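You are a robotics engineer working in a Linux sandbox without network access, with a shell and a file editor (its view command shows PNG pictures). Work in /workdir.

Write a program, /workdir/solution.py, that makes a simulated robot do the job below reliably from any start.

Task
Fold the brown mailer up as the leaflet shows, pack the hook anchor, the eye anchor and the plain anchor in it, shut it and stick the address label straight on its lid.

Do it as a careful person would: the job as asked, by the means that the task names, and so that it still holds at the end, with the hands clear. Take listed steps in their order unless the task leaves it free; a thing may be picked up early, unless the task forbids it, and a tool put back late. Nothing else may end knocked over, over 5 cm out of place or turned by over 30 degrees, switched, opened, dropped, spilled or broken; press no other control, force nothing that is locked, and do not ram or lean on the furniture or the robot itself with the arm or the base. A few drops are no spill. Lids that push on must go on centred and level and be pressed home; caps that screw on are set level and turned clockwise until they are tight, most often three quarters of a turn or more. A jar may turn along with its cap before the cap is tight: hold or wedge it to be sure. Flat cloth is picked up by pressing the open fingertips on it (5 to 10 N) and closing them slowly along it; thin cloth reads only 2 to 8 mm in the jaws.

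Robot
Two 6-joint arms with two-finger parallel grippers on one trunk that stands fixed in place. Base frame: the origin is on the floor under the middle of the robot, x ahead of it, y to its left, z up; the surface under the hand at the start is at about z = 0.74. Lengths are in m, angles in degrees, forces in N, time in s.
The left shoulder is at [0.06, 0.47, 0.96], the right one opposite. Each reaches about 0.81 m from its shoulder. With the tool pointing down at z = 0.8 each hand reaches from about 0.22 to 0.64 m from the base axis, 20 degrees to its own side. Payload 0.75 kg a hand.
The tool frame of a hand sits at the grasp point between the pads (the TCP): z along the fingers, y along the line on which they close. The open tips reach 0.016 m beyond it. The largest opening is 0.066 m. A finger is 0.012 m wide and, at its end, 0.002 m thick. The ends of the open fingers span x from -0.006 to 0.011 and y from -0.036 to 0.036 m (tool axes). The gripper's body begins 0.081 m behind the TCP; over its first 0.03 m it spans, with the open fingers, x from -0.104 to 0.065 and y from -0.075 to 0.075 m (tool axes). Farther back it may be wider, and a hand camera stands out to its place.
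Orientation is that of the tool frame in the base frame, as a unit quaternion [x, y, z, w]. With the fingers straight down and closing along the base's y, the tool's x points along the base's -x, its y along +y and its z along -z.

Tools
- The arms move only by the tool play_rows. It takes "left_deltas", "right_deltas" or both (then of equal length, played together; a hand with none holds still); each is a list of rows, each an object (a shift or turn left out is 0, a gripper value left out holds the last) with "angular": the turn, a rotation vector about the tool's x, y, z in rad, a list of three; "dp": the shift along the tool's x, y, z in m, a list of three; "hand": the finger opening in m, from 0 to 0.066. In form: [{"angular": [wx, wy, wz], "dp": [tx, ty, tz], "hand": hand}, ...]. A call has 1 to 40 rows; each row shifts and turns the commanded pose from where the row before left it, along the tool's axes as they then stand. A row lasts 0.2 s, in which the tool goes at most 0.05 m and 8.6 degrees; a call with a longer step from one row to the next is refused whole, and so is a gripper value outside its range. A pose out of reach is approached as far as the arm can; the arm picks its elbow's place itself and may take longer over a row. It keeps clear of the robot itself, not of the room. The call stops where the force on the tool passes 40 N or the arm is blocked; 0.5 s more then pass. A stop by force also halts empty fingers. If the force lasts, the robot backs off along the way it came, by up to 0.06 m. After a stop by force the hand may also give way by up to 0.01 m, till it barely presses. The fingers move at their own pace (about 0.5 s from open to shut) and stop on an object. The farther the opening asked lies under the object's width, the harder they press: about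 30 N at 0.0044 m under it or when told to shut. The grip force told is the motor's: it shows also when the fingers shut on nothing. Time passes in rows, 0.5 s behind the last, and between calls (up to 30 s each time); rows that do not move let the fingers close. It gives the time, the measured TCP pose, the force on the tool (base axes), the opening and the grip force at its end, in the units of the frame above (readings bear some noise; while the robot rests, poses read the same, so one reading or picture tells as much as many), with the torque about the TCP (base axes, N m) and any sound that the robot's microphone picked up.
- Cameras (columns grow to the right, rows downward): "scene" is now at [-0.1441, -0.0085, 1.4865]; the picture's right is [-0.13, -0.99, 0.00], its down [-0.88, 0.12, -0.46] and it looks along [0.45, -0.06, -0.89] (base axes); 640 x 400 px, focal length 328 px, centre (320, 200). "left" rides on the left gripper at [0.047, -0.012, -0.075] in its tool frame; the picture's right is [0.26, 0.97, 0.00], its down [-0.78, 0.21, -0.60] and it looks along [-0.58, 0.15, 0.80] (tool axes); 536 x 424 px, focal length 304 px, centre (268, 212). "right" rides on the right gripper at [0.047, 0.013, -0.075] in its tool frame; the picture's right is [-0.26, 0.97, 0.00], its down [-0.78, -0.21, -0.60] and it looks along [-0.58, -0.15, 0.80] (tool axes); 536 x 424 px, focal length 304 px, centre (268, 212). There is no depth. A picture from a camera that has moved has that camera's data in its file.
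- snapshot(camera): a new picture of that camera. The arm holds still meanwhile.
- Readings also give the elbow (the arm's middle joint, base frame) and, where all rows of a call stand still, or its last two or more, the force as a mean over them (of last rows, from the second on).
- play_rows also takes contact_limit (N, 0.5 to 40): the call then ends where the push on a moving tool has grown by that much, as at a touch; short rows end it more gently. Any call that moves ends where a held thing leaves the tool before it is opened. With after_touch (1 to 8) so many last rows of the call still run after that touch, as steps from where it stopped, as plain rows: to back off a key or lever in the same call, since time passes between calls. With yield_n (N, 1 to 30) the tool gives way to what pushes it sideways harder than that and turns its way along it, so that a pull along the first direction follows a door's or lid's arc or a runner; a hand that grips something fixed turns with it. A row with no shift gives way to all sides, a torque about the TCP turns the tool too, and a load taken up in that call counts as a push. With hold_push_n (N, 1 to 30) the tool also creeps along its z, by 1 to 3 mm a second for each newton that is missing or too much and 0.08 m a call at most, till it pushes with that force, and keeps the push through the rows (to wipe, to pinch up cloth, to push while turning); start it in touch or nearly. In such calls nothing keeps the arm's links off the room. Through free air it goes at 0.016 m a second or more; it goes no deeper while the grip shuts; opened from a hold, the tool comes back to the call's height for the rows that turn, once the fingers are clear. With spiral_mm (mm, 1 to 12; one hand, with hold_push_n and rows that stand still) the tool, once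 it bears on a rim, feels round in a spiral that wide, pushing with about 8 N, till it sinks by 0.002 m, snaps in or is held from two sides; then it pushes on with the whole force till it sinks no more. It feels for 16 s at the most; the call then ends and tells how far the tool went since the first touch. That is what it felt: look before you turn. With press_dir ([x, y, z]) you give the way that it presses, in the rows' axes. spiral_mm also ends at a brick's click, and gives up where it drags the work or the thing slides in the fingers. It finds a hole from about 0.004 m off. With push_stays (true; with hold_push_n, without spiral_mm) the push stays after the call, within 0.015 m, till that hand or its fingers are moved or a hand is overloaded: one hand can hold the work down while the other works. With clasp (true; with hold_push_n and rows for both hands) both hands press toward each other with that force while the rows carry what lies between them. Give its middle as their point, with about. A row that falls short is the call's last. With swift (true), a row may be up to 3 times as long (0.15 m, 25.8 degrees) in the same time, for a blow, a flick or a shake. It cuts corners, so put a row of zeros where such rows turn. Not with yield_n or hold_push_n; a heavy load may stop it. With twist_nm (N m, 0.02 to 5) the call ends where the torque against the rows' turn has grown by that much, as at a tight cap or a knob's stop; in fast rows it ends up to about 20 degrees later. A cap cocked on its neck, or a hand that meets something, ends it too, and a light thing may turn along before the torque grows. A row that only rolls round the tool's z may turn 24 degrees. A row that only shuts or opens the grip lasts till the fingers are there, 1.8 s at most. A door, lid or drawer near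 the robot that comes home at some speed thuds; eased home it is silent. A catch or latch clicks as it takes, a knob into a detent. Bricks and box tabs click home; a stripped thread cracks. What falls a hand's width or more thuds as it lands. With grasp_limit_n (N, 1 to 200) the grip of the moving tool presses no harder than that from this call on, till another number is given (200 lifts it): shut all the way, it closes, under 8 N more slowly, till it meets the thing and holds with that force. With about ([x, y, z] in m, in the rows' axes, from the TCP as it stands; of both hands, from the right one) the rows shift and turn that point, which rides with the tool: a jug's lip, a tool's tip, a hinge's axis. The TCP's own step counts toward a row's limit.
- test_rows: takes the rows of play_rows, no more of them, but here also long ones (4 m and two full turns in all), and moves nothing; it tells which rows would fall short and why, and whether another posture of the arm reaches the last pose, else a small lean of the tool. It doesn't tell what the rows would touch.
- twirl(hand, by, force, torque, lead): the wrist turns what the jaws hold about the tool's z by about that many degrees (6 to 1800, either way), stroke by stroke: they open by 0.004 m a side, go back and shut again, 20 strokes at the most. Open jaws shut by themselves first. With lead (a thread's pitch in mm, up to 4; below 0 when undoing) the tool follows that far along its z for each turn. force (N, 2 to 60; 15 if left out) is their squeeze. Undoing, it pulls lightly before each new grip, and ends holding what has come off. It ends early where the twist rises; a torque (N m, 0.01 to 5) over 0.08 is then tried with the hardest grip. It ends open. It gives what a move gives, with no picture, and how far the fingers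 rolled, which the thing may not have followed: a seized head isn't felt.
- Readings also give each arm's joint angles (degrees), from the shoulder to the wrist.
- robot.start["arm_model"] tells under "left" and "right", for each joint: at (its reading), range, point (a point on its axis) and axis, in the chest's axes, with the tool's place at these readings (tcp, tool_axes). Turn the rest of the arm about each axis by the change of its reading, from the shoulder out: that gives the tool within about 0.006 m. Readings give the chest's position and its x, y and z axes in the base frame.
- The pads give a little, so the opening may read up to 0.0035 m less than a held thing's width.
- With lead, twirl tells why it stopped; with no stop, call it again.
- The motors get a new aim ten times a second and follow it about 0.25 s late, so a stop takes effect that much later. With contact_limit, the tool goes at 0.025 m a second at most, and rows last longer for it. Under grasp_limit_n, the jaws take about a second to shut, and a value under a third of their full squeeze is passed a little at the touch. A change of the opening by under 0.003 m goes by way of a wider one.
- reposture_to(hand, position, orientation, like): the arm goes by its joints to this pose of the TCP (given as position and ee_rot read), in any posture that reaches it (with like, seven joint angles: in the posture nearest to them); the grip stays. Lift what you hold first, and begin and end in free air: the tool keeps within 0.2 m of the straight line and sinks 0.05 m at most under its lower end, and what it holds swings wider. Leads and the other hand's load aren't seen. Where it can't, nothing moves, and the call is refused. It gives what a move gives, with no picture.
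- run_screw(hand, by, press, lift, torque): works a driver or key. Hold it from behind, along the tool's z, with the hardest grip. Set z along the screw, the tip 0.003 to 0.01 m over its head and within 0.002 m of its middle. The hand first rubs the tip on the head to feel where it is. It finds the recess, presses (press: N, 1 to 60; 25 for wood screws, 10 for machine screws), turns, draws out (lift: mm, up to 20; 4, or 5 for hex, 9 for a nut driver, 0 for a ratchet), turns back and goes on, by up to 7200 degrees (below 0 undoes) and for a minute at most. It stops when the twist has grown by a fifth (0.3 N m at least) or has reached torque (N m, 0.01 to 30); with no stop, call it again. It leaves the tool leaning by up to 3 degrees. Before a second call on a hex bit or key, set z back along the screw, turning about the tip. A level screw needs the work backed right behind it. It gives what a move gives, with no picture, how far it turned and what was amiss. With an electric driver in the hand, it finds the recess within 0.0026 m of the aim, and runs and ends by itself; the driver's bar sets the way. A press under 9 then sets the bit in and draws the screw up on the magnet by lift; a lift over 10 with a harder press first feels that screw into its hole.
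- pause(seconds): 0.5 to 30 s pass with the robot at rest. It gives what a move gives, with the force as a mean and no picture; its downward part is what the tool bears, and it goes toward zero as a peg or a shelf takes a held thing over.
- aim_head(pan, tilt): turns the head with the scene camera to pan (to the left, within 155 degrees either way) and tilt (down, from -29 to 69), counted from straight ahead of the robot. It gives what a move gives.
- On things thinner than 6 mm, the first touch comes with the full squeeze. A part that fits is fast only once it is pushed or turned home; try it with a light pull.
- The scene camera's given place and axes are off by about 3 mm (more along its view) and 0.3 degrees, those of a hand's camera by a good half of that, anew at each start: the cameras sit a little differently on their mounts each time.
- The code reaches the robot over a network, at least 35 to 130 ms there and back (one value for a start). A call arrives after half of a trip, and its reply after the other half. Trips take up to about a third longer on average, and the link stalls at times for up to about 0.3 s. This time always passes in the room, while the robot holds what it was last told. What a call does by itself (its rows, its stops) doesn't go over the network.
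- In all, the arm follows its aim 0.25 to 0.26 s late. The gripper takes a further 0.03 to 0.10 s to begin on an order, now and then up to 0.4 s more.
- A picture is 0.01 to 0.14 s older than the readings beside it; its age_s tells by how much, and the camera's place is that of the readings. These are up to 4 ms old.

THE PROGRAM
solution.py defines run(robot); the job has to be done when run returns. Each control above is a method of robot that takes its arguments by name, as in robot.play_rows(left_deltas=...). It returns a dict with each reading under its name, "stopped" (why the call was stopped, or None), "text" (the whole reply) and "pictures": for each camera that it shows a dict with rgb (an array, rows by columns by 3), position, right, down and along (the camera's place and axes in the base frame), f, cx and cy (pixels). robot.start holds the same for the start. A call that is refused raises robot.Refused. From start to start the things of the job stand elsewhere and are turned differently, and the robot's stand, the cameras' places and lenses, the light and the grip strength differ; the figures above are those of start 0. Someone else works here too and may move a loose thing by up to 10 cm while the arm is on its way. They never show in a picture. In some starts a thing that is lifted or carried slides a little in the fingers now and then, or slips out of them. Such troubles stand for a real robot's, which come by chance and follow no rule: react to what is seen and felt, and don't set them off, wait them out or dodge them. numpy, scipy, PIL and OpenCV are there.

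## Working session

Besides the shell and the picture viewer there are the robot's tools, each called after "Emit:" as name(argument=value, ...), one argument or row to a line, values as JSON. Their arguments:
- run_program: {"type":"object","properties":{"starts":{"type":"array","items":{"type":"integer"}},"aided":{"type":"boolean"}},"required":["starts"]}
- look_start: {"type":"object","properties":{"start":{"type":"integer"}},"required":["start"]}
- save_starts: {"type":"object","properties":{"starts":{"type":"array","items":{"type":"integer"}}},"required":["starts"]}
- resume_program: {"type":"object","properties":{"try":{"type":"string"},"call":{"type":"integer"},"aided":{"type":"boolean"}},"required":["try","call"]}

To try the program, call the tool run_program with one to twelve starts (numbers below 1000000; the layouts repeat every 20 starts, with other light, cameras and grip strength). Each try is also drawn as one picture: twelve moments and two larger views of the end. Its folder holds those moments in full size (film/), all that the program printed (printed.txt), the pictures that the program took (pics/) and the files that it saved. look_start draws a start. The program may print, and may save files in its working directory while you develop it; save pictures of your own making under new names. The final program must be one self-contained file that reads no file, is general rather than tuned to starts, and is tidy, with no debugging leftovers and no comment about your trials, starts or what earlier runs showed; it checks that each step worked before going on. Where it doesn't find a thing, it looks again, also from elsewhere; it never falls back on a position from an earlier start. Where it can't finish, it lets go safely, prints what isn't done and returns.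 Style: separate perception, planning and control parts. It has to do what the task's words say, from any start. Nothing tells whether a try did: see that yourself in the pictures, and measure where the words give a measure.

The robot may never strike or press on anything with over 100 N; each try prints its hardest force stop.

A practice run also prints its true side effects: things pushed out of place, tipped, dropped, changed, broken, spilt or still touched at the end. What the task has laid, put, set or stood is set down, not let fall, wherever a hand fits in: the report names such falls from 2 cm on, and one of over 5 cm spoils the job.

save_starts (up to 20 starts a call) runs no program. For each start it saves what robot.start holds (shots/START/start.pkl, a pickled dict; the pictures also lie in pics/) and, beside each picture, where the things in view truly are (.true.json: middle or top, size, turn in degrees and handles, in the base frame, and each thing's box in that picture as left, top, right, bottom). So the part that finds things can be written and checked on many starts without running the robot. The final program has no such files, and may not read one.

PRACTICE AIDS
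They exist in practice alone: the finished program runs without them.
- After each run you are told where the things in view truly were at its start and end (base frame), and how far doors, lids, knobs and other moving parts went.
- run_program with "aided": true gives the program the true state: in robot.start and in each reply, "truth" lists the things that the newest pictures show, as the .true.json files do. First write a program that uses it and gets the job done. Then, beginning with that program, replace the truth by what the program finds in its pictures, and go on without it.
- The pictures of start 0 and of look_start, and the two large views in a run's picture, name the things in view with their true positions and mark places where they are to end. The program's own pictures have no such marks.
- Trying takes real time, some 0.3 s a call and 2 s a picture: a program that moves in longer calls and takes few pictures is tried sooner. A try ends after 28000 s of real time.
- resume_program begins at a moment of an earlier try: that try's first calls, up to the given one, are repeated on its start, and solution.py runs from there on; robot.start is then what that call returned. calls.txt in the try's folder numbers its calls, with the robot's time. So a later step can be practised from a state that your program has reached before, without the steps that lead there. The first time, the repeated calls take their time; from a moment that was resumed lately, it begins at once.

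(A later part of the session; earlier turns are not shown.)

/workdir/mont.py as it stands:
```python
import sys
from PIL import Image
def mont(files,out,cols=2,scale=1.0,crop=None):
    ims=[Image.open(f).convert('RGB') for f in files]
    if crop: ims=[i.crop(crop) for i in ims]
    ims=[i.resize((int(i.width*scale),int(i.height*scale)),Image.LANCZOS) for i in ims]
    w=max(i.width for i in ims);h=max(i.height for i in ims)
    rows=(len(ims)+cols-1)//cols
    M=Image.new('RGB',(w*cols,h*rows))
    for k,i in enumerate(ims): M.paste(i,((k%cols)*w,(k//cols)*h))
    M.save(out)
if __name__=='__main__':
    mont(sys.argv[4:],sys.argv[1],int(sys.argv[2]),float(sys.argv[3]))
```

Emit:
run_program(
  starts=[18],
  aided=true,
)

```text
start 18: the program ran to its end; ended at 50 s after 41 calls; force stops 0; side effects: parcel is still touched; picture: runs/012_start18/film.png
truly, at the start (base frame, m): brown mailer middle [0.323, -0.007, 0.741], turned -89.0 degrees; hook anchor middle [0.396, -0.319, 0.755], turned -90.0 degrees; brown mailer inside top [0.327, -0.006, 0.743], turned -89.0 degrees; eye anchor middle [0.461, -0.319, 0.755], turned -90.0 degrees; plain anchor middle [0.527, -0.3, 0.756], turned -90.0 degrees; address label middle [0.493, 0.302, 0.815], turned -59.0 degrees; brown mailer left outer wall middle [0.321, 0.121, 0.741], turned to -0.0 degrees (shut 90.0, open 0.0); brown mailer left wall top middle [0.321, 0.153, 0.741], turned to 0.0 degrees (shut 90.0, open 0.0); brown mailer left back ear middle [0.406, 0.114, 0.741], turned to 0.0 degrees (shut 90.0, open 0.0); brown mailer left inner wall middle [0.321, 0.185, 0.741], turned to 0.0 degrees (shut 90.0, open 0.0); brown mailer left front ear middle [0.237, 0.112, 0.741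], turned to -0.0 degrees (shut 90.0, open 0.0); brown mailer back wall middle [0.408, -0.006, 0.741], turned to -0.0 degrees (shut 90.0, open 0.0); brown mailer front wall middle [0.237, -0.007, 0.741], turned to 0.0 degrees (shut 90.0, open 0.0); brown mailer left lid wing middle [0.492, 0.104, 0.741], turned to 0.0 degrees (shut 90.0, open 0.0); brown mailer lid middle [0.492, -0.005, 0.741], turned to -0.0 degrees (shut 90.0, open 0.0); brown mailer right inner wall middle [0.325, -0.198, 0.741], turned to 0.0 degrees (shut 90.0, open 0.0)
truly, at the end (base frame, m): brown mailer middle [0.327, -0.011, 0.741], turned -91.0 degrees; hook anchor middle [0.395, -0.322, 0.755], turned -89.0 degrees; brown mailer inside top [0.331, -0.011, 0.743], turned -91.0 degrees; eye anchor middle [0.46, -0.321, 0.755], turned -89.0 degrees; brown mailer left inner wall middle [0.332, 0.181, 0.742], turned to 0.7 degrees (shut 90.0, open 0.0); brown mailer left wall top middle [0.331, 0.149, 0.742], turned to 0.6 degrees (shut 90.0, open 0.0); brown mailer right outer wall middle [0.324, -0.138, 0.742], turned to 0.3 degrees (shut 90.0, open 0.0); brown mailer left outer wall middle [0.331, 0.117, 0.742], turned to 0.1 degrees (shut 90.0, open 0.0); brown mailer back wall middle [0.413, -0.013, 0.742], turned to 0.1 degrees (shut 90.0, open 0.0); brown mailer front wall middle [0.242, -0.009, 0.742], turned to 0.2 degrees (shut 90.0, open 0.0); brown mailer right wall top middle [0.324, -0.171, 0.742], turned to -0.0 degrees (shut 90.0, open 0.0); brown mailer right front ear middle [0.24, -0.129, 0.742], turned to 0.0 degrees (shut 90.0, open 0.0); brown mailer left front ear middle [0.246, 0.111, 0.742], turned to 0.0 degrees (shut 90.0, open 0.0); brown mailer left back ear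 middle [0.415, 0.107, 0.742], turned to 0.0 degrees (shut 90.0, open 0.0); brown mailer right inner wall middle [0.323, -0.202, 0.742], turned to 0.0 degrees (shut 90.0, open 0.0); brown mailer lid middle [0.497, -0.015, 0.742], turned to -0.1 degrees (shut 90.0, open 0.0)
truly, parts that move: brown mailer left outer wall turns from 90 (shut) to 0 (open) degrees: -0 at the start, -0 to 2.8 on the way, 0.1 at the end; brown mailer left wall top turns from 90 (shut) to 0 (open) degrees: 0 at the start, 0 to 5.5 on the way, 0.6 at the end; brown mailer left back ear turns from 90 (shut) to 0 (open) degrees: 0 at the start, 0 to 0 on the way, 0 at the end; brown mailer left inner wall turns from 90 (shut) to 0 (open) degrees: 0 at the start, 0 to 5.5 on the way, 0.7 at the end; brown mailer left front ear turns from 90 (shut) to 0 (open) degrees: -0 at the start, -0 to -0 on the way, 0 at the end; brown mailer back wall turns from 90 (shut) to 0 (open) degrees: -0 at the start, -0 to 0.1 on the way, 0.1 at the end; brown mailer front wall turns from 90 (shut) to 0 (open) degrees: 0 at the start, 0 to 0.2 on the way, 0.2 at the end; brown mailer left lid wing turns from 90 (shut) to 0 (open) degrees: 0 at the start, 0 to 0 on the way, 0 at the end
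3 snap s  box(0,0,1 y-89 t0)
5  r(-1,-38,3.8) e(-1,2,1) F(-3,3,18) w0 |  box(0,0,1 y-89 t0)  
-- 50
7  l(1,205,28.0) e(1,0,1) F(1,0,6) w65 |  box(0,0,1 y-89 t0)  
z 2.6920402458238506
8  l(-0,197,29.4) e(-0,-2,1) F(-5,3,3) w66 |  box(0,0,1 y-89 t0)  
9  l(0,197,28.4) e(0,2,0) F(-6,9,9) w66 |  box(0,0,1 y-89 t0)  
10  l(1,197,28.3) e(1,6,0) F(-8,14,13) w66 |  box(0,0,1 y-89 t0)  
11  l(1,196,28.1) e(1,9,0) F(-13,20,18) w65 |  box(0,0,1 y-89 t0)  
12  l(2,196,27.9) e(2,13,-0) F(-14,25,20) w65 |  box(0,0,1 y-89 t0)  
13  l(2,196,28.2) e(2,13,-5) F(6,8,-6) w66 |  box(0,0,1 y-89 t0)  
14  l(2,195,33.3) e(2,14,-7) F(5,9,-9) w66 | Lo=1 Lt=2 Li=2 box(0,0,1 y-90 t0)  
15  l(8,193,34.4) e(8,19,-8) F(-5,18,-6) w66 | Lt=3 Li=4 box(2,-2,1 y-90 t0)  
16 snap a50 Lt=3 Li=4 box(2,-2,1 y-90 t0)
17  l(-1,211,45.5) e(-1,1,0) F(5,-5,-7) w66 |  box(2,-2,1 y-90 t0)  
-- 25
19  l(1,198,15.6) e(1,2,-0) F(-0,1,3) w66 |  box(0,0,1 y-90 t0)  
z 1.9166175199911013
20  l(3,195,15.7) e(3,5,-0) F(-6,12,13) w66 |  box(1,-1,1 y-90 t0)  
21  l(0,187,15.8) e(0,1,-0) F(-6,8,4) w66 |  box(1,-1,1 y-90 t0)  
22  l(1,187,15.7) e(1,5,-0) F(-10,13,8) w66 |  box(1,-1,1 y-90 t0)  
23  l(1,187,15.5) e(1,9,-0) F(-13,18,16) w66 |  box(1,-1,1 y-90 t0)  
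24  l(1,187,15.3) e(1,13,-1) F(-14,23,19) w66 |  box(1,-1,1 y-90 t0)  
25  l(2,187,15.3) e(2,12,-6) F(-2,9,-7) w66 |  box(1,-1,1 y-91 t0)  
26  l(2,186,21.0) e(2,14,-7) F(-2,10,-7) w66 | Lo=3 Lt=1 Li=1 box(1,-1,1 y-91 t0)  
27  l(3,186,22.1) e(3,21,-8) F(-9,21,4) w66 | Lo=1 Lt=4 Li=3 box(1,-1,1 y-91 t0)  
28 snap a25 Lt=5 Li=5 box(1,-1,1 y-91 t0)
29  l(-2,204,33.3) e(-2,1,-1) F(6,-6,-5) w66 | Lt=1 Li=1 box(1,-1,1 y-91 t0)  
-- 8
31  l(1,194,6.5) e(1,1,-0) F(2,-2,2) w66 | Lt=1 Li=1 box(0,0,1 y-91 t0)  
z 2.0326792646806657
32  l(-2,186,6.1) e(-2,-2,-1) F(-5,5,3) w66 | Lt=1 Li=1 box(0,0,1 y-91 t0)  
33  l(-1,185,5.5) e(-1,2,-1) F(-6,10,4) w66 |  box(0,0,1 y-91 t0)  
34  l(-1,185,5.3) e(-1,6,-1) F(-8,13,6) w66 |  box(0,0,1 y-91 t0)  
35  l(-1,185,5.2) e(-1,10,-1) F(-10,17,11) w66 |  box(0,0,1 y-91 t0)  
36  l(-1,185,5.0) e(-1,14,-2) F(-11,19,10) w66 |  box(0,0,1 y-91 t0)  
37  l(-0,185,5.9) e(-0,14,-6) F(-4,9,-8) w66 | Lo=1 box(1,0,1 y-91 t0)  
38  l(-0,185,12.6) e(-0,15,-6) F(-2,9,-7) w66 | Lo=3 Lt=2 Li=1 box(1,0,1 y-91 t0)  
39  l(2,184,14.8) e(2,21,-6) F(-9,19,4) w66 | Lt=6 Li=5 box(1,-1,1 y-91 t0)  
40 snap a8 Lt=6 Li=6 box(1,-1,1 y-91 t0)
41  l(-1,200,23.9) e(-1,1,-1) F(6,-7,-6) w66 | Lt=1 Li=1 box(1,-1,1 y-91 t0)
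```

```bash
cd /workdir/runs/012_start18; head -16 printed.txt; python3 /workdir/mont.py /workdir/v/a.png 3 1 a50.png a25.png a8.png
```

```text
3 snap s  box(0,0,1 y-89 t0)
5  r(-1,-38,3.8) e(-1,2,1) F(-3,3,18) w0 |  box(0,0,1 y-89 t0)  
-- 50
7  l(1,205,28.0) e(1,0,1) F(1,0,6) w65 |  box(0,0,1 y-89 t0)  
z 2.6920402458238506
8  l(-0,197,29.4) e(-0,-2,1) F(-5,3,3) w66 |  box(0,0,1 y-89 t0)  
9  l(0,197,28.4) e(0,2,0) F(-6,9,9) w66 |  box(0,0,1 y-89 t0)  
10  l(1,197,28.3) e(1,6,0) F(-8,14,13) w66 |  box(0,0,1 y-89 t0)  
11  l(1,196,28.1) e(1,9,0) F(-13,20,18) w65 |  box(0,0,1 y-89 t0)  
12  l(2,196,27.9) e(2,13,-0) F(-14,25,20) w65 |  box(0,0,1 y-89 t0)  
13  l(2,196,28.2) e(2,13,-5) F(6,8,-6) w66 |  box(0,0,1 y-89 t0)  
14  l(2,195,33.3) e(2,14,-7) F(5,9,-9) w66 | Lo=1 Lt=2 Li=2 box(0,0,1 y-90 t0)  
15  l(8,193,34.4) e(8,19,-8) F(-5,18,-6) w66 | Lt=3 Li=4 box(2,-2,1 y-90 t0)  
16 snap a50 Lt=3 Li=4 box(2,-2,1 y-90 t0)
17  l(-1,211,45.5) e(-1,1,0) F(5,-5,-7) w66 |  box(2,-2,1 y-90 t0)  
-- 25
```

```bash
cd /workdir; ls; ls dev runs; cat dev/bk.py
```

```text
dev
mont.py
pics
runs
shots
solution.py
start0
v
dev:
base0.py
base1.py
base2.py
bk.py
fit0.py
kin.py
rect.py

runs:
002_start0
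003_start0
004_start18
005_start18
006_start18
007_start18
008_start18
009_start18
010_start18
011_start18
012_start18
import numpy as np, pickle, time
from scipy.spatial.transform import Rotation as Rot
from PIL import Image
np.set_printoptions(precision=4,suppress=True,linewidth=200)
def unit(v):
    v=np.asarray(v,float); return v/np.linalg.norm(v)
def frame(z,y):
    z=unit(z); y=np.asarray(y,float); y=unit(y-z*(y@z)); return np.column_stack([np.cross(y,z),y,z])
DOWN=frame([0,0,-1],[0,1,0])
def rz(d): return Rot.from_euler('z',d,degrees=True).as_matrix()
def ry(d): return Rot.from_euler('y',d,degrees=True).as_matrix()
def rx(d): return Rot.from_euler('x',d,degrees=True).as_matrix()
def sd(a): return np.sin(np.radians(a))
def cd(a): return np.cos(np.radians(a))
TIP=np.array([0.0025,0,0.016])
SH={'front wall':'F','back wall':'B','lid':'Lid','tuck flap':'T','left front ear':'lfe','right front ear':'rfe','left back ear':'lbe','right back ear':'rbe','left outer wall':'Lo','right outer wall':'Ro','left wall top':'Lt','right wall top':'Rt','left inner wall':'Li','right inner wall':'Ri','left lid wing':'lw','right lid wing':'rw'}
class Bot:
    """poses are those of the shut fingertip, in the box frame (mm)"""
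    def __init__(s,robot):
        s.r=robot; s.last=robot.start; s.n=0; s.any=robot.start
        s.cmd={h:s.measw(h) for h in('left','right')}
        s.O=np.array([0,0,0.74]); s.B=np.eye(3); s.box()
    def box(s):
        for t in s.any.get('truth',[]):
            if t['name']=='brown mailer':
                s.O=np.array(t['centre'][:2]+[0.74]); s.B=rz(t['yaw']+90)
    def measw(s,h):
        return np.array(s.last[h+'_position']),Rot.from_quat(s.last[h+'_ee_rot']).as_matrix()
    def tob(s,p,R): return s.B.T@(p+R@TIP-s.O)*1000,s.B.T@R
    def tow(s,p,R): R=s.B@R; return s.O+s.B@np.asarray(p,float)/1000-R@TIP,R
    def meas(s,h): return s.tob(*s.measw(h))
    def at(s,h): return s.tob(*s.cmd[h])
    def play(s,paths,v=40,w=7.5,tag='',**k):
        """paths: hand -> list of (p,R,hand); same number of waypoints"""
        rows={h:[] for h in paths}; m=max(len(x) for x in paths.values())
        cur={h:s.at(h) for h in paths}; trace={h:[] for h in paths}
        for i in range(m):
            n=1; seg={}
            for h,P in paths.items():
                wp=P[min(i,len(P)-1)]; p0,R0=cur[h]
                p=p0 if wp[0] is None else np.asarray(wp[0],float); R=R0 if wp[1] is None else wp[1]
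                rv=Rot.from_matrix(R0.T@R).as_rotvec(); seg[h]=(p0,R0,p,R,rv,wp[2] if len(wp)>2 else None)
                n=max(n,int(np.ceil(max(np.linalg.norm(p-p0)/v,np.degrees(np.linalg.norm(rv))/w)-1e-6)))
            for h,(p0,R0,p,R,rv,g) in seg.items():
                a=s.tow(p0,R0)
                for j in range(1,n+1):
                    b=s.tow(p0+(p-p0)*j/n,R0@Rot.from_rotvec(rv*j/n).as_matrix())
                    r={'dp':(a[1].T@(b[0]-a[0])).tolist(),'angular':(rv/n).tolist()}
                    if g is not None: r['hand']=g/1000
                    rows[h].append(r); trace[h].append(b); a=b
                cur[h]=(p,R)
        N=len(next(iter(rows.values())))
        for i in range(0,N,40):
            s.any=s.last=s.r.play_rows(**{h+'_deltas':rows[h][i:i+40] for h in rows},**k); s.n+=1
            for h in rows: s.cmd[h]=trace[h][min(i+39,N-1)]
            st=s.last['stopped']
            short=[l for l in s.last['text'].split('\n') if 'short' in l]
            if st or short or 'hold_push_n' in k:
                if short: print('   !!',short)
                for h in rows:
                    pm=s.measw(h)[0]
                    j=int(np.argmin([np.linalg.norm(t[0]-pm) for t in trace[h]]))
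                    s.cmd[h]=(pm,trace[h][j][1] if not short else s.measw(h)[1])
                break
        s.log(tag,list(rows))
    def go(s,h,p,R=None,g=None,**k): s.play({h:[(p,R,g)]},**k)
    def rel(s,h,d,**k): s.go(h,s.at(h)[0]+np.asarray(d,float),**k)
    def angles(s):
        o=''
        for t in s.any.get('truth',[]):
            n=t['name'][13:]
            if n in SH: o+=f" {SH[n]}={t['now']:.0f}"
            if t['name']=='brown mailer':
                c=s.B.T@(np.array(t['centre'])-s.O)*1000
                o+=f" box({c[0]:.0f},{c[1]:.0f},{c[2]:.0f} y{t['yaw']:.0f} t{t['tilt']})"
        return o
    def log(s,tag,hs):
        o=f'{s.n} {tag}'
        for h in hs:
            p=s.meas(h)[0]; e=p-s.at(h)[0]; F=s.B.T@np.array(s.last[h+'_ft_force'])
            o+=f" {h[0]}({p[0]:.0f},{p[1]:.0f},{p[2]:.1f}) e({e[0]:.0f},{e[1]:.0f},{e[2]:.0f}) F({F[0]:.0f},{F[1]:.0f},{F[2]:.0f}) w{s.last[h+'_width']*1000:.0f}"
        snd=[l for l in s.last['text'].split('\n') if 'sound' in l or 'heard' in l or 'click' in l]
        print(o,'|',s.angles(),(s.last['stopped'] or '')[:70],snd or '')
    def snap(s,c,name):
        s.any=r=s.r.snapshot(camera=c); s.n+=1
        d=dict(s.last); d.update(r); pickle.dump(d,open(name+'.pkl','wb')); Image.fromarray(r['pictures'][c]['rgb']).save(name+'.png'); print(s.n,'snap',name,s.angles()); return r['pictures'][c]
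    def head(s,pan,tilt): s.any=s.last=s.r.aim_head(pan=pan,tilt=tilt); s.n+=1
    def wait(s,t): s.any=s.last=s.r.pause(seconds=t); s.n+=1; s.log('wait',[])
    def touch(s,h,d=(0,0,-30),lim=3,**k): s.rel(h,d,v=4,contact_limit=lim,tag='touch',**k)
def fk(h,q):
    s=-1 if h=='left' else 1
    R=rz(s*q[0])@ry(q[1]); p=np.array([.06,-s*.47,.96])+R@[0.05955,0,0.3]
    R=R@ry(q[2]); p=p+R@[0,0,0.3]
    R=R@rz(s*q[3])@ry(q[4])@rz(s*q[5])
    return p+R@[0,0,0.2],R
def ik(h,p,R,near=None):
    s=-1 if h=='left' else 1
    w=p-0.2*R[:,2]-np.array([.06,-s*.47,.96]); yaw=np.degrees(np.arctan2(w[1],w[0])); r=np.hypot(w[0],w[1]); d=np.linalg.norm(w)
    a=np.hypot(0.05955,0.3); off=np.degrees(np.arctan2(0.05955,0.3))
    c=(d*d-a*a-.09)/(2*a*.3)
    if abs(c)>1: return None
    e=np.degrees(np.arccos(c)); q1=np.degrees(np.arctan2(r,w[2])-np.arctan2(.3*sd(e),a+.3*cd(e)))-off; q2=e+off
    M=(rz(yaw)@ry(q1+q2)).T@R
    q=np.array([s*yaw,q1,q2,s*np.degrees(np.arctan2(M[1,2],M[0,2])),np.degrees(np.arccos(np.clip(M[2,2],-1,1))),s*np.degrees(np.arctan2(M[2,1],-M[2,0]))])
    if near is not None:
        alt=q+[0,0,0,180,-2*q[4],180]; c=[]
        for x in (q,alt):
            x=x.copy(); x[[3,5]]=near[[3,5]]+(x[[3,5]]-near[[3,5]]+180)%360-180; c.append(x)
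        q=min(c,key=lambda x:abs(x-near).sum())
    return q
def jac(h,q):
    p,R=fk(h,q); J=np.zeros((6,6))
    for i in range(6):
        d=np.zeros(6); d[i]=1e-3; p2,R2=fk(h,q+d)
        J[:3,i]=(p2-p)/np.radians(1e-3); J[3:,i]=Rot.from_matrix(R2@R.T).as_rotvec()/np.radians(1e-3)
    return J
LAG=np.array([0.40,0.60,0.58,0.25,0.2,0.4])
KJ=np.array([48,265,240,10.4,37,10.4])
class Bot2(Bot):
    """goal poses are true ones; commands lead by the joints' friction"""
    def __init__(s,robot,dq=None):
        super().__init__(robot)
        s.dq=dq or {h:np.zeros(6) for h in s.cmd}
        s.q={h:s.qm(h) for h in s.cmd}; s.sg={h:np.zeros(6) for h in s.cmd}
        s.goal={h:s.meas(h) for h in s.cmd}; s.bias={h:np.zeros(6) for h in s.cmd}; s.F={h:np.zeros(3) for h in s.cmd}
        s.g={h:s.last[h+'_width']*1000 for h in s.cmd}
    def qm(s,h):
        q=np.delete(s.last[h+'_joint angles'],2); A=jac(h,q)[:3]*np.pi/180
        return q+A.T@np.linalg.solve(A@A.T+np.eye(3)*1e-6,np.array(s.last[h+'_position'])-fk(h,q)[0])
    def meas(s,h): return s.tob(*fk(h,s.qm(h)+s.dq[h]))
    def at(s,h): return s.goal[h]
    def box(s):
        g={h:s.tow(*s.goal[h]) for h in getattr(s,'goal',{})}
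        super().box()
        for h in g: s.goal[h]=s.tob(*g[h])
    def dump(s): return pickle.dumps({k:v for k,v in s.__dict__.items() if k not in('r','last','any')})
    def play(s,paths,v=40,w=7,tag='',quiet=False,learn=0,**k):
        """waypoint: (p,R,g,speed,F)"""
        rows={h:[] for h in paths}; m=max(len(x) for x in paths.values())
        cur={h:s.at(h) for h in paths}; trace={h:[] for h in paths}; cm=dict(s.cmd)
        for i in range(m):
            n=1; seg={}
            for h,P in paths.items():
                wp=tuple(P[min(i,len(P)-1)])+(None,)*5; p0,R0=cur[h]
                p=p0 if wp[0] is None else np.asarray(wp[0],float); R=R0 if wp[1] is None else wp[1]
                F=s.F[h] if wp[4] is None else np.asarray(wp[4],float)
                rv=Rot.from_matrix(R0.T@R).as_rotvec(); seg[h]=(p0,R0,p,R,rv,wp[2],s.F[h],F)
                n=max(n,int(np.ceil(max(np.linalg.norm(p-p0)/(wp[3] or v),np.degrees(np.linalg.norm(rv))/w,np.linalg.norm(F-s.F[h])/6)-1e-6)))
            for h,(p0,R0,p,R,rv,g,F0,F) in seg.items():
                for j in range(1,n+1):
                    gl=(p0+(p-p0)*j/n,R0@Rot.from_rotvec(rv*j/n).as_matrix())
                    q=ik(h,*s.tow(*gl),s.q[h])
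                    if q is None: raise Exception(f'out of reach {h} {gl[0]}')
                    q=q-s.dq[h]; s.sg[h]=np.clip(s.sg[h]+(q-s.q[h])/0.08,-1,1)
                    Fw=s.B@(F0+(F-F0)*j/n); ff=0
                    if Fw.any():
                        if abs(q-s.q[h]).max()<1e-6: s.sg[h]*=0.3
                        ff=np.degrees(jac(h,q).T@np.r_[Fw,np.cross(s.B@gl[1]@TIP,Fw)]/KJ)
                    s.q[h]=q
                    a=cm[h]; b=cm[h]=fk(h,q+LAG*s.sg[h]+s.bias[h]+ff)
                    r={'dp':(a[1].T@(b[0]-a[0])).tolist(),'angular':Rot.from_matrix(a[1].T@b[1]).as_rotvec().tolist()}
                    if g is not None: r['hand']=g/1000; s.g[h]=g
                    rows[h].append(r); trace[h].append((b,gl))
                cur[h]=(p,R); s.F[h]=F
        N=len(next(iter(rows.values())))
        for i in range(0,N,40):
            s.any=s.last=s.r.play_rows(**{h+'_deltas':rows[h][i:i+40] for h in rows},**k); s.n+=1
            for h in rows: s.cmd[h],s.goal[h]=trace[h][min(i+39,N-1)]
            short=[l for l in s.last['text'].split('\n') if 'short' in l]
            if s.last['stopped'] or short:
                if short: print('   !!',short)
                for h in rows: s.cmd[h]=s.measw(h); s.goal[h]=s.meas(h); s.q[h]=s.qm(h); s.sg[h]*=0; s.F[h]=np.zeros(3)
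                learn=0; break
        if learn:
            for h in rows:
                if not s.F[h].any(): s.bias[h]+=learn*(s.q[h]-s.qm(h))
        if not quiet: s.log(tag,list(rows))
    def go(s,h,p,R=None,g=None,F=None,**k): s.play({h:[(p,R,g,None,F)]},**k)
    def angles(s):
        T={SH[t['name'][13:]]:t['now'] for t in s.any.get('truth',[]) if t['name'][13:] in SH}
        o=' '.join(f'{n}={T[n]:.0f}' for n in SH.values() if n in T and abs(T[n])>0.5)
        for t in s.any.get('truth',[]):
            if t['name']=='brown mailer':
                c=s.B.T@(np.array(t['centre'])-s.O)*1000
                o+=f" box({c[0]:.0f},{c[1]:.0f},{c[2]:.0f} y{t['yaw']:.0f} t{t['tilt']})"
        return o
DQ18={'left':np.array([-0.06,-0.24,0.36,1.01,-0.74,3.28]),'right':np.array([0.38,0.39,-0.31,-1.88,0.39,1.56])}
def fing(p,R,side,g):
    """pose of the midpoint when finger `side` (sign of tool y) has its tip at p"""
    return np.asarray(p,float)-side*R[:,1]*g/2
```

```bash
cd /workdir; tail -n 60 solution.py; cat dev/fit0.py; cat dev/rect.py; cat mont.py
```

```text
                    q=ik(h,*s.tow(*gl),s.q[h])
                    if q is None: raise Exception(f'out of reach {h} {gl[0]}')
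                    q=q-s.dq[h]; s.sg[h]=np.clip(s.sg[h]+(q-s.q[h])/0.08,-1,1)
                    Fw=s.B@(F0+(F-F0)*j/n); ff=0
                    if Fw.any():
                        if abs(q-s.q[h]).max()<1e-6: s.sg[h]*=0.3
                        ff=np.degrees(jac(h,q).T@np.r_[Fw,np.cross(s.B@gl[1]@TIP,Fw)]/KJ)
                    s.q[h]=q
                    a=cm[h]; b=cm[h]=fk(h,q+LAG*s.sg[h]+s.bias[h]+ff)
                    r={'dp':(a[1].T@(b[0]-a[0])).tolist(),'angular':Rot.from_matrix(a[1].T@b[1]).as_rotvec().tolist()}
                    if g is not None: r['hand']=g/1000; s.g[h]=g
                    rows[h].append(r); trace[h].append((b,gl))
                cur[h]=(p,R); s.F[h]=F
        N=len(next(iter(rows.values())))
        for i in range(0,N,40):
            s.any=s.last=s.r.play_rows(**{h+'_deltas':rows[h][i:i+40] for h in rows},**k); s.n+=1
            for h in rows: s.cmd[h],s.goal[h]=trace[h][min(i+39,N-1)]
            short=[l for l in s.last['text'].split('\n') if 'short' in l]
            if s.last['stopped'] or short:
                if short: print('   !!',short)
                for h in rows: s.cmd[h]=s.measw(h); s.goal[h]=s.meas(h); s.q[h]=s.qm(h); s.sg[h]*=0; s.F[h]=np.zeros(3)
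                learn=0; break
        if learn:
            for h in rows:
                if not s.F[h].any(): s.bias[h]+=learn*(s.q[h]-s.qm(h))
        if not quiet: s.log(tag,list(rows))
    def go(s,h,p,R=None,g=None,F=None,**k): s.play({h:[(p,R,g,None,F)]},**k)
    def angles(s):
        T={SH[t['name'][13:]]:t['now'] for t in s.any.get('truth',[]) if t['name'][13:] in SH}
        o=' '.join(f'{n}={T[n]:.0f}' for n in SH.values() if n in T and abs(T[n])>0.5)
        for t in s.any.get('truth',[]):
            if t['name']=='brown mailer':
                c=s.B.T@(np.array(t['centre'])-s.O)*1000
                o+=f" box({c[0]:.0f},{c[1]:.0f},{c[2]:.0f} y{t['yaw']:.0f} t{t['tilt']})"
        return o
DQ18={'left':np.array([-0.06,-0.24,0.36,1.01,-0.74,3.28]),'right':np.array([0.38,0.39,-0.31,-1.88,0.39,1.56])}
def fing(p,R,side,g):
    """pose of the midpoint when finger `side` (sign of tool y) has its tip at p"""
    return np.asarray(p,float)-side*R[:,1]*g/2
def run(robot):
    b=Bot2(robot,DQ18)
    b.head(0,60)
    RR=rx(35)@DOWN; R=rx(-45)@DOWN; g=66
    P=lambda v,z:fing((0,v,z),R,1,g)
    b.play({'left':[(P(230,80),R,g)],'right':[((0,-40,80),RR,0)]},learn=0.7,quiet=True)
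    b.snap('scene','s')
    b.play({'left':[(P(230,15),R,g)],'right':[((0,-40,18),RR,0)]},learn=0.7,quiet=True)
    b.play({'right':[((0,-40,3),RR,0,5),(None,None,None,None,(0,0,-20))]})
    for tilt in (50,25,8):
        R=rx(-tilt)@DOWN; print('--',tilt); b.box()
        b.go('left',P(226,15),R,learn=0.7,quiet=True)
        b.play({'left':[(P(226,2),R,g,4),(None,None,None,None,(0,0,-5))]})
        z=(b.meas('left')[0]+b.meas('left')[1][:,1]*33)[2]; print('z',z)
        b.go('left',P(220,z),v=2,F=(0,-1,-1))
        for v in (216,212,208,204): b.go('left',P(v,z),v=2)
        b.go('left',P(204,z+5),v=2,F=(0,0,0))
        b.go('left',P(202,z+12),v=3)
        b.go('left',P(195,z+14),v=3)
        b.snap('left',f'a{tilt}')
        b.go('left',P(232,20),v=10)
import sys; sys.path.insert(0,'/workdir/dev')
from rect import *
from base1 import *
from scipy.ndimage import map_coordinates, gaussian_filter
from scipy.optimize import least_squares
L=[((-56.5,-92),(-56.5,92)),((56.5,-92),(56.5,92)),((114.6,-84),(114.6,84)),((223.7,-75),(223.7,75))]
for s in (1,-1):
    L+=[((-52,s*98.3),(52,s*98.3)),((-110,s*95),(-62,s*95)),((62,s*95),(110,s*95)),((122,s*87),(218,s*87)),((-48,s*159.8),(48,s*159.8))]
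def camof(c,O,B):
    R=np.column_stack([c['right'],c['down'],c['along']]); U,_,V=np.linalg.svd(R)
    return B.T@(c['position']-O)*1000,B.T@U@V
def pr(c,t,R,P):
    q=(P-t)@R; return q[...,:2]/q[...,2:]*c['f']+[c['cx']-0.5,c['cy']-0.5]
def fit(c,t,R,verbose=False):
    g=c['rgb'].astype(np.float32).mean(2); dark=cv2.dilate((gaussian_filter(g,1)<60).astype(np.uint8),np.ones((9,9)))
    dark=cv2.morphologyEx((g<60).astype(np.uint8),cv2.MORPH_OPEN,np.ones((9,9))); dark=cv2.dilate(dark,np.ones((13,13)))
    lg=np.log(g+5)
    for rng in (16,10,5,3):
        P=[];N=[];Q=[]
        for a,b in L:
            a=np.array(a+(3,));b=np.array(b+(3,)); n=max(1,int(np.linalg.norm(b-a)/16)); d=unit(b-a); nn=np.array([-d[1],d[0],0])
            wide=abs(a[1])>150
            for i in range(n):
                m=a+(b-a)*(i+.5)/n
                off=np.arange(-rng-8,rng+8.01,0.25)
                G=m+off[:,None,None]*nn+np.linspace(-7,7,15)[None,:,None]*d
                if ((G-t)@R)[...,2].min()<20: continue
                uv=pr(c,t,R,G)
                ok=(uv[...,0]>1)&(uv[...,0]<g.shape[1]-2)&(uv[...,1]>1)&(uv[...,1]<g.shape[0]-2)
                if not ok.all() or map_coordinates(dark,[uv[...,1],uv[...,0]],order=0).any(): continue
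                pf=np.median(map_coordinates(lg,[uv[...,1],uv[...,0]],order=1),1)
                r=gaussian_filter(pf,14)-gaussian_filter(pf,4)
                if wide: r=(np.roll(r,13)+np.roll(r,-13))/2
                r=np.minimum(r,0.06)*(abs(off)<=rng)*(1-0.3*(off/rng)**2); j=r.argmax()
                if r[j]<0.008: continue
                P.append(m);N.append(nn);Q.append(pr(c,t,R,m+off[j]*nn))
        P,N,Q=map(np.array,(P,N,Q)); t0,R0=t,R
        if len(P)<6: return t,R,None
        def res(x):
            Rn=Rot.from_rotvec(x[3:]/100).as_matrix()@R0; tn=t0+x[:3]
            d=np.c_[(Q-[c['cx']-.5,c['cy']-.5])/c['f'],np.ones(len(Q))]@Rn.T
            X=tn+d*((3-tn[2])/d[:,2])[:,None]
            return np.r_[((X-P)*N).sum(1),x*0.03]
        s=least_squares(res,np.zeros(6),loss='cauchy',f_scale=rng/6); x=s.x
        t=t0+x[:3];R=Rot.from_rotvec(x[3:]/100).as_matrix()@R0
    return t,R,(len(P),np.median(abs(s.fun[:-6])))
if __name__=='__main__':
    O=np.array([0.3229,-0.0068,0.74]);B=rz(0.7)
    acc=[];
    for k in range(16):
        r=pickle.load(open(f'/workdir/runs/006_start18/c{k}.pkl','rb')); h='left' if k<8 else 'right'; c=r['pictures'][h]
        t0,R0=camof(c,O,B); t,R,q=fit(c,t0,R0)
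        Rt=B.T@Rot.from_quat(r[h+'_ee_rot']).as_matrix(); tip=B.T@(np.array(r[h+'_position'])-O)*1000+Rt@TIP*1000
        D=R@R0.T
        print(k,q,'tip err',np.round(t+D@(tip-t0)-tip,1),'rot',np.round(np.degrees(Rot.from_matrix(D).as_rotvec()),1),r[h+'_joint angles'])
        if k in (1,2,3,4,9,10,11,12):
            U,V=np.meshgrid(np.arange(-130,290,0.25),np.arange(-10,240,0.25))
            uv=pr(c,t,R,np.stack([U,V*(1 if k<8 else -1),U*0+3],-1)).astype(np.float32)
            im=cv2.remap(c['rgb'],uv[...,0],uv[...,1],cv2.INTER_CUBIC).astype(np.float32)
            d=np.sqrt((U-t[0])**2+(V-abs(t[1]))**2+t[2]**2)
            m=cv2.erode(cv2.morphologyEx((im.mean(2)>70).astype(np.uint8),cv2.MORPH_CLOSE,np.ones((35,35))),np.ones((15,15)))
            acc.append((im,m*(150/d)**6))
    im=sum(a*w[...,None] for a,w in acc)/(sum(w for a,w in acc)[...,None]+1e-9)
    im=np.clip((im-110)*2.0+100,0,255).astype(np.uint8); o=im.copy()
    for u in range(-130,290,10):
        x=(u+130)*4; cv2.line(o,(x,0),(x,2000),(0,0,255) if u%50 else (255,0,0)); cv2.putText(im,str(u),(x+1,10),0,0.35,(255,255,0))
    for v in range(-10,240,10):
        y=(v+10)*4; cv2.line(o,(0,y),(2000,y),(0,0,255) if v%50 else (255,0,0)); cv2.putText(im,str(v),(1,y-1),0,0.35,(255,255,0))
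    Image.fromarray(cv2.addWeighted(im,.85,o,.15,0)).save('/workdir/v/a.png')
import numpy as np, pickle, cv2
from scipy.spatial.transform import Rotation as Rot
def proj(c,P):
    d=np.asarray(P)-c['position']; z=d@c['along']
    return np.stack([c['cx']+c['f']*(d@c['right'])/z, c['cy']+c['f']*(d@c['down'])/z],-1)
def rect(c,O,a,b,ra,rb,s=4000,grid=0.01,gain=1.0):
    A,B=np.meshgrid(np.arange(ra[0],ra[1],1/s),np.arange(rb[0],rb[1],1/s))
    uv=proj(c,O+A[...,None]*a+B[...,None]*b).astype(np.float32)
    im=cv2.remap(c['rgb'],uv[...,0],uv[...,1],cv2.INTER_CUBIC)
    im=np.clip(255*(im/255.)**(1/gain),0,255).astype(np.uint8)
    if grid:
        o=im.copy()
        for k in range(int(np.ceil(ra[0]/grid)),int(ra[1]/grid)+1):
            x=int((k*grid-ra[0])*s); cv2.line(o,(x,0),(x,9999),(255,0,0) if k%5==0 else (0,255,255),1)
            if k%2==0: cv2.putText(im,str(round(k*grid*1000)),(x+2,12),0,0.4,(255,255,0))
        for k in range(int(np.ceil(rb[0]/grid)),int(rb[1]/grid)+1):
            y=int((k*grid-rb[0])*s); cv2.line(o,(0,y),(9999,y),(255,0,0) if k%5==0 else (0,255,255),1)
            if k%2==0: cv2.putText(im,str(round(k*grid*1000)),(2,y-2),0,0.4,(255,255,0))
        im=cv2.addWeighted(im,0.78,o,0.22,0)
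    return im
import sys
from PIL import Image
def mont(files,out,cols=2,scale=1.0,crop=None):
    ims=[Image.open(f).convert('RGB') for f in files]
    if crop: ims=[i.crop(crop) for i in ims]
    ims=[i.resize((int(i.width*scale),int(i.height*scale)),Image.LANCZOS) for i in ims]
    w=max(i.width for i in ims);h=max(i.height for i in ims)
    rows=(len(ims)+cols-1)//cols
    M=Image.new('RGB',(w*cols,h*rows))
    for k,i in enumerate(ims): M.paste(i,((k%cols)*w,(k//cols)*h))
    M.save(out)
if __name__=='__main__':
    mont(sys.argv[4:],sys.argv[1],int(sys.argv[2]),float(sys.argv[3]))
```

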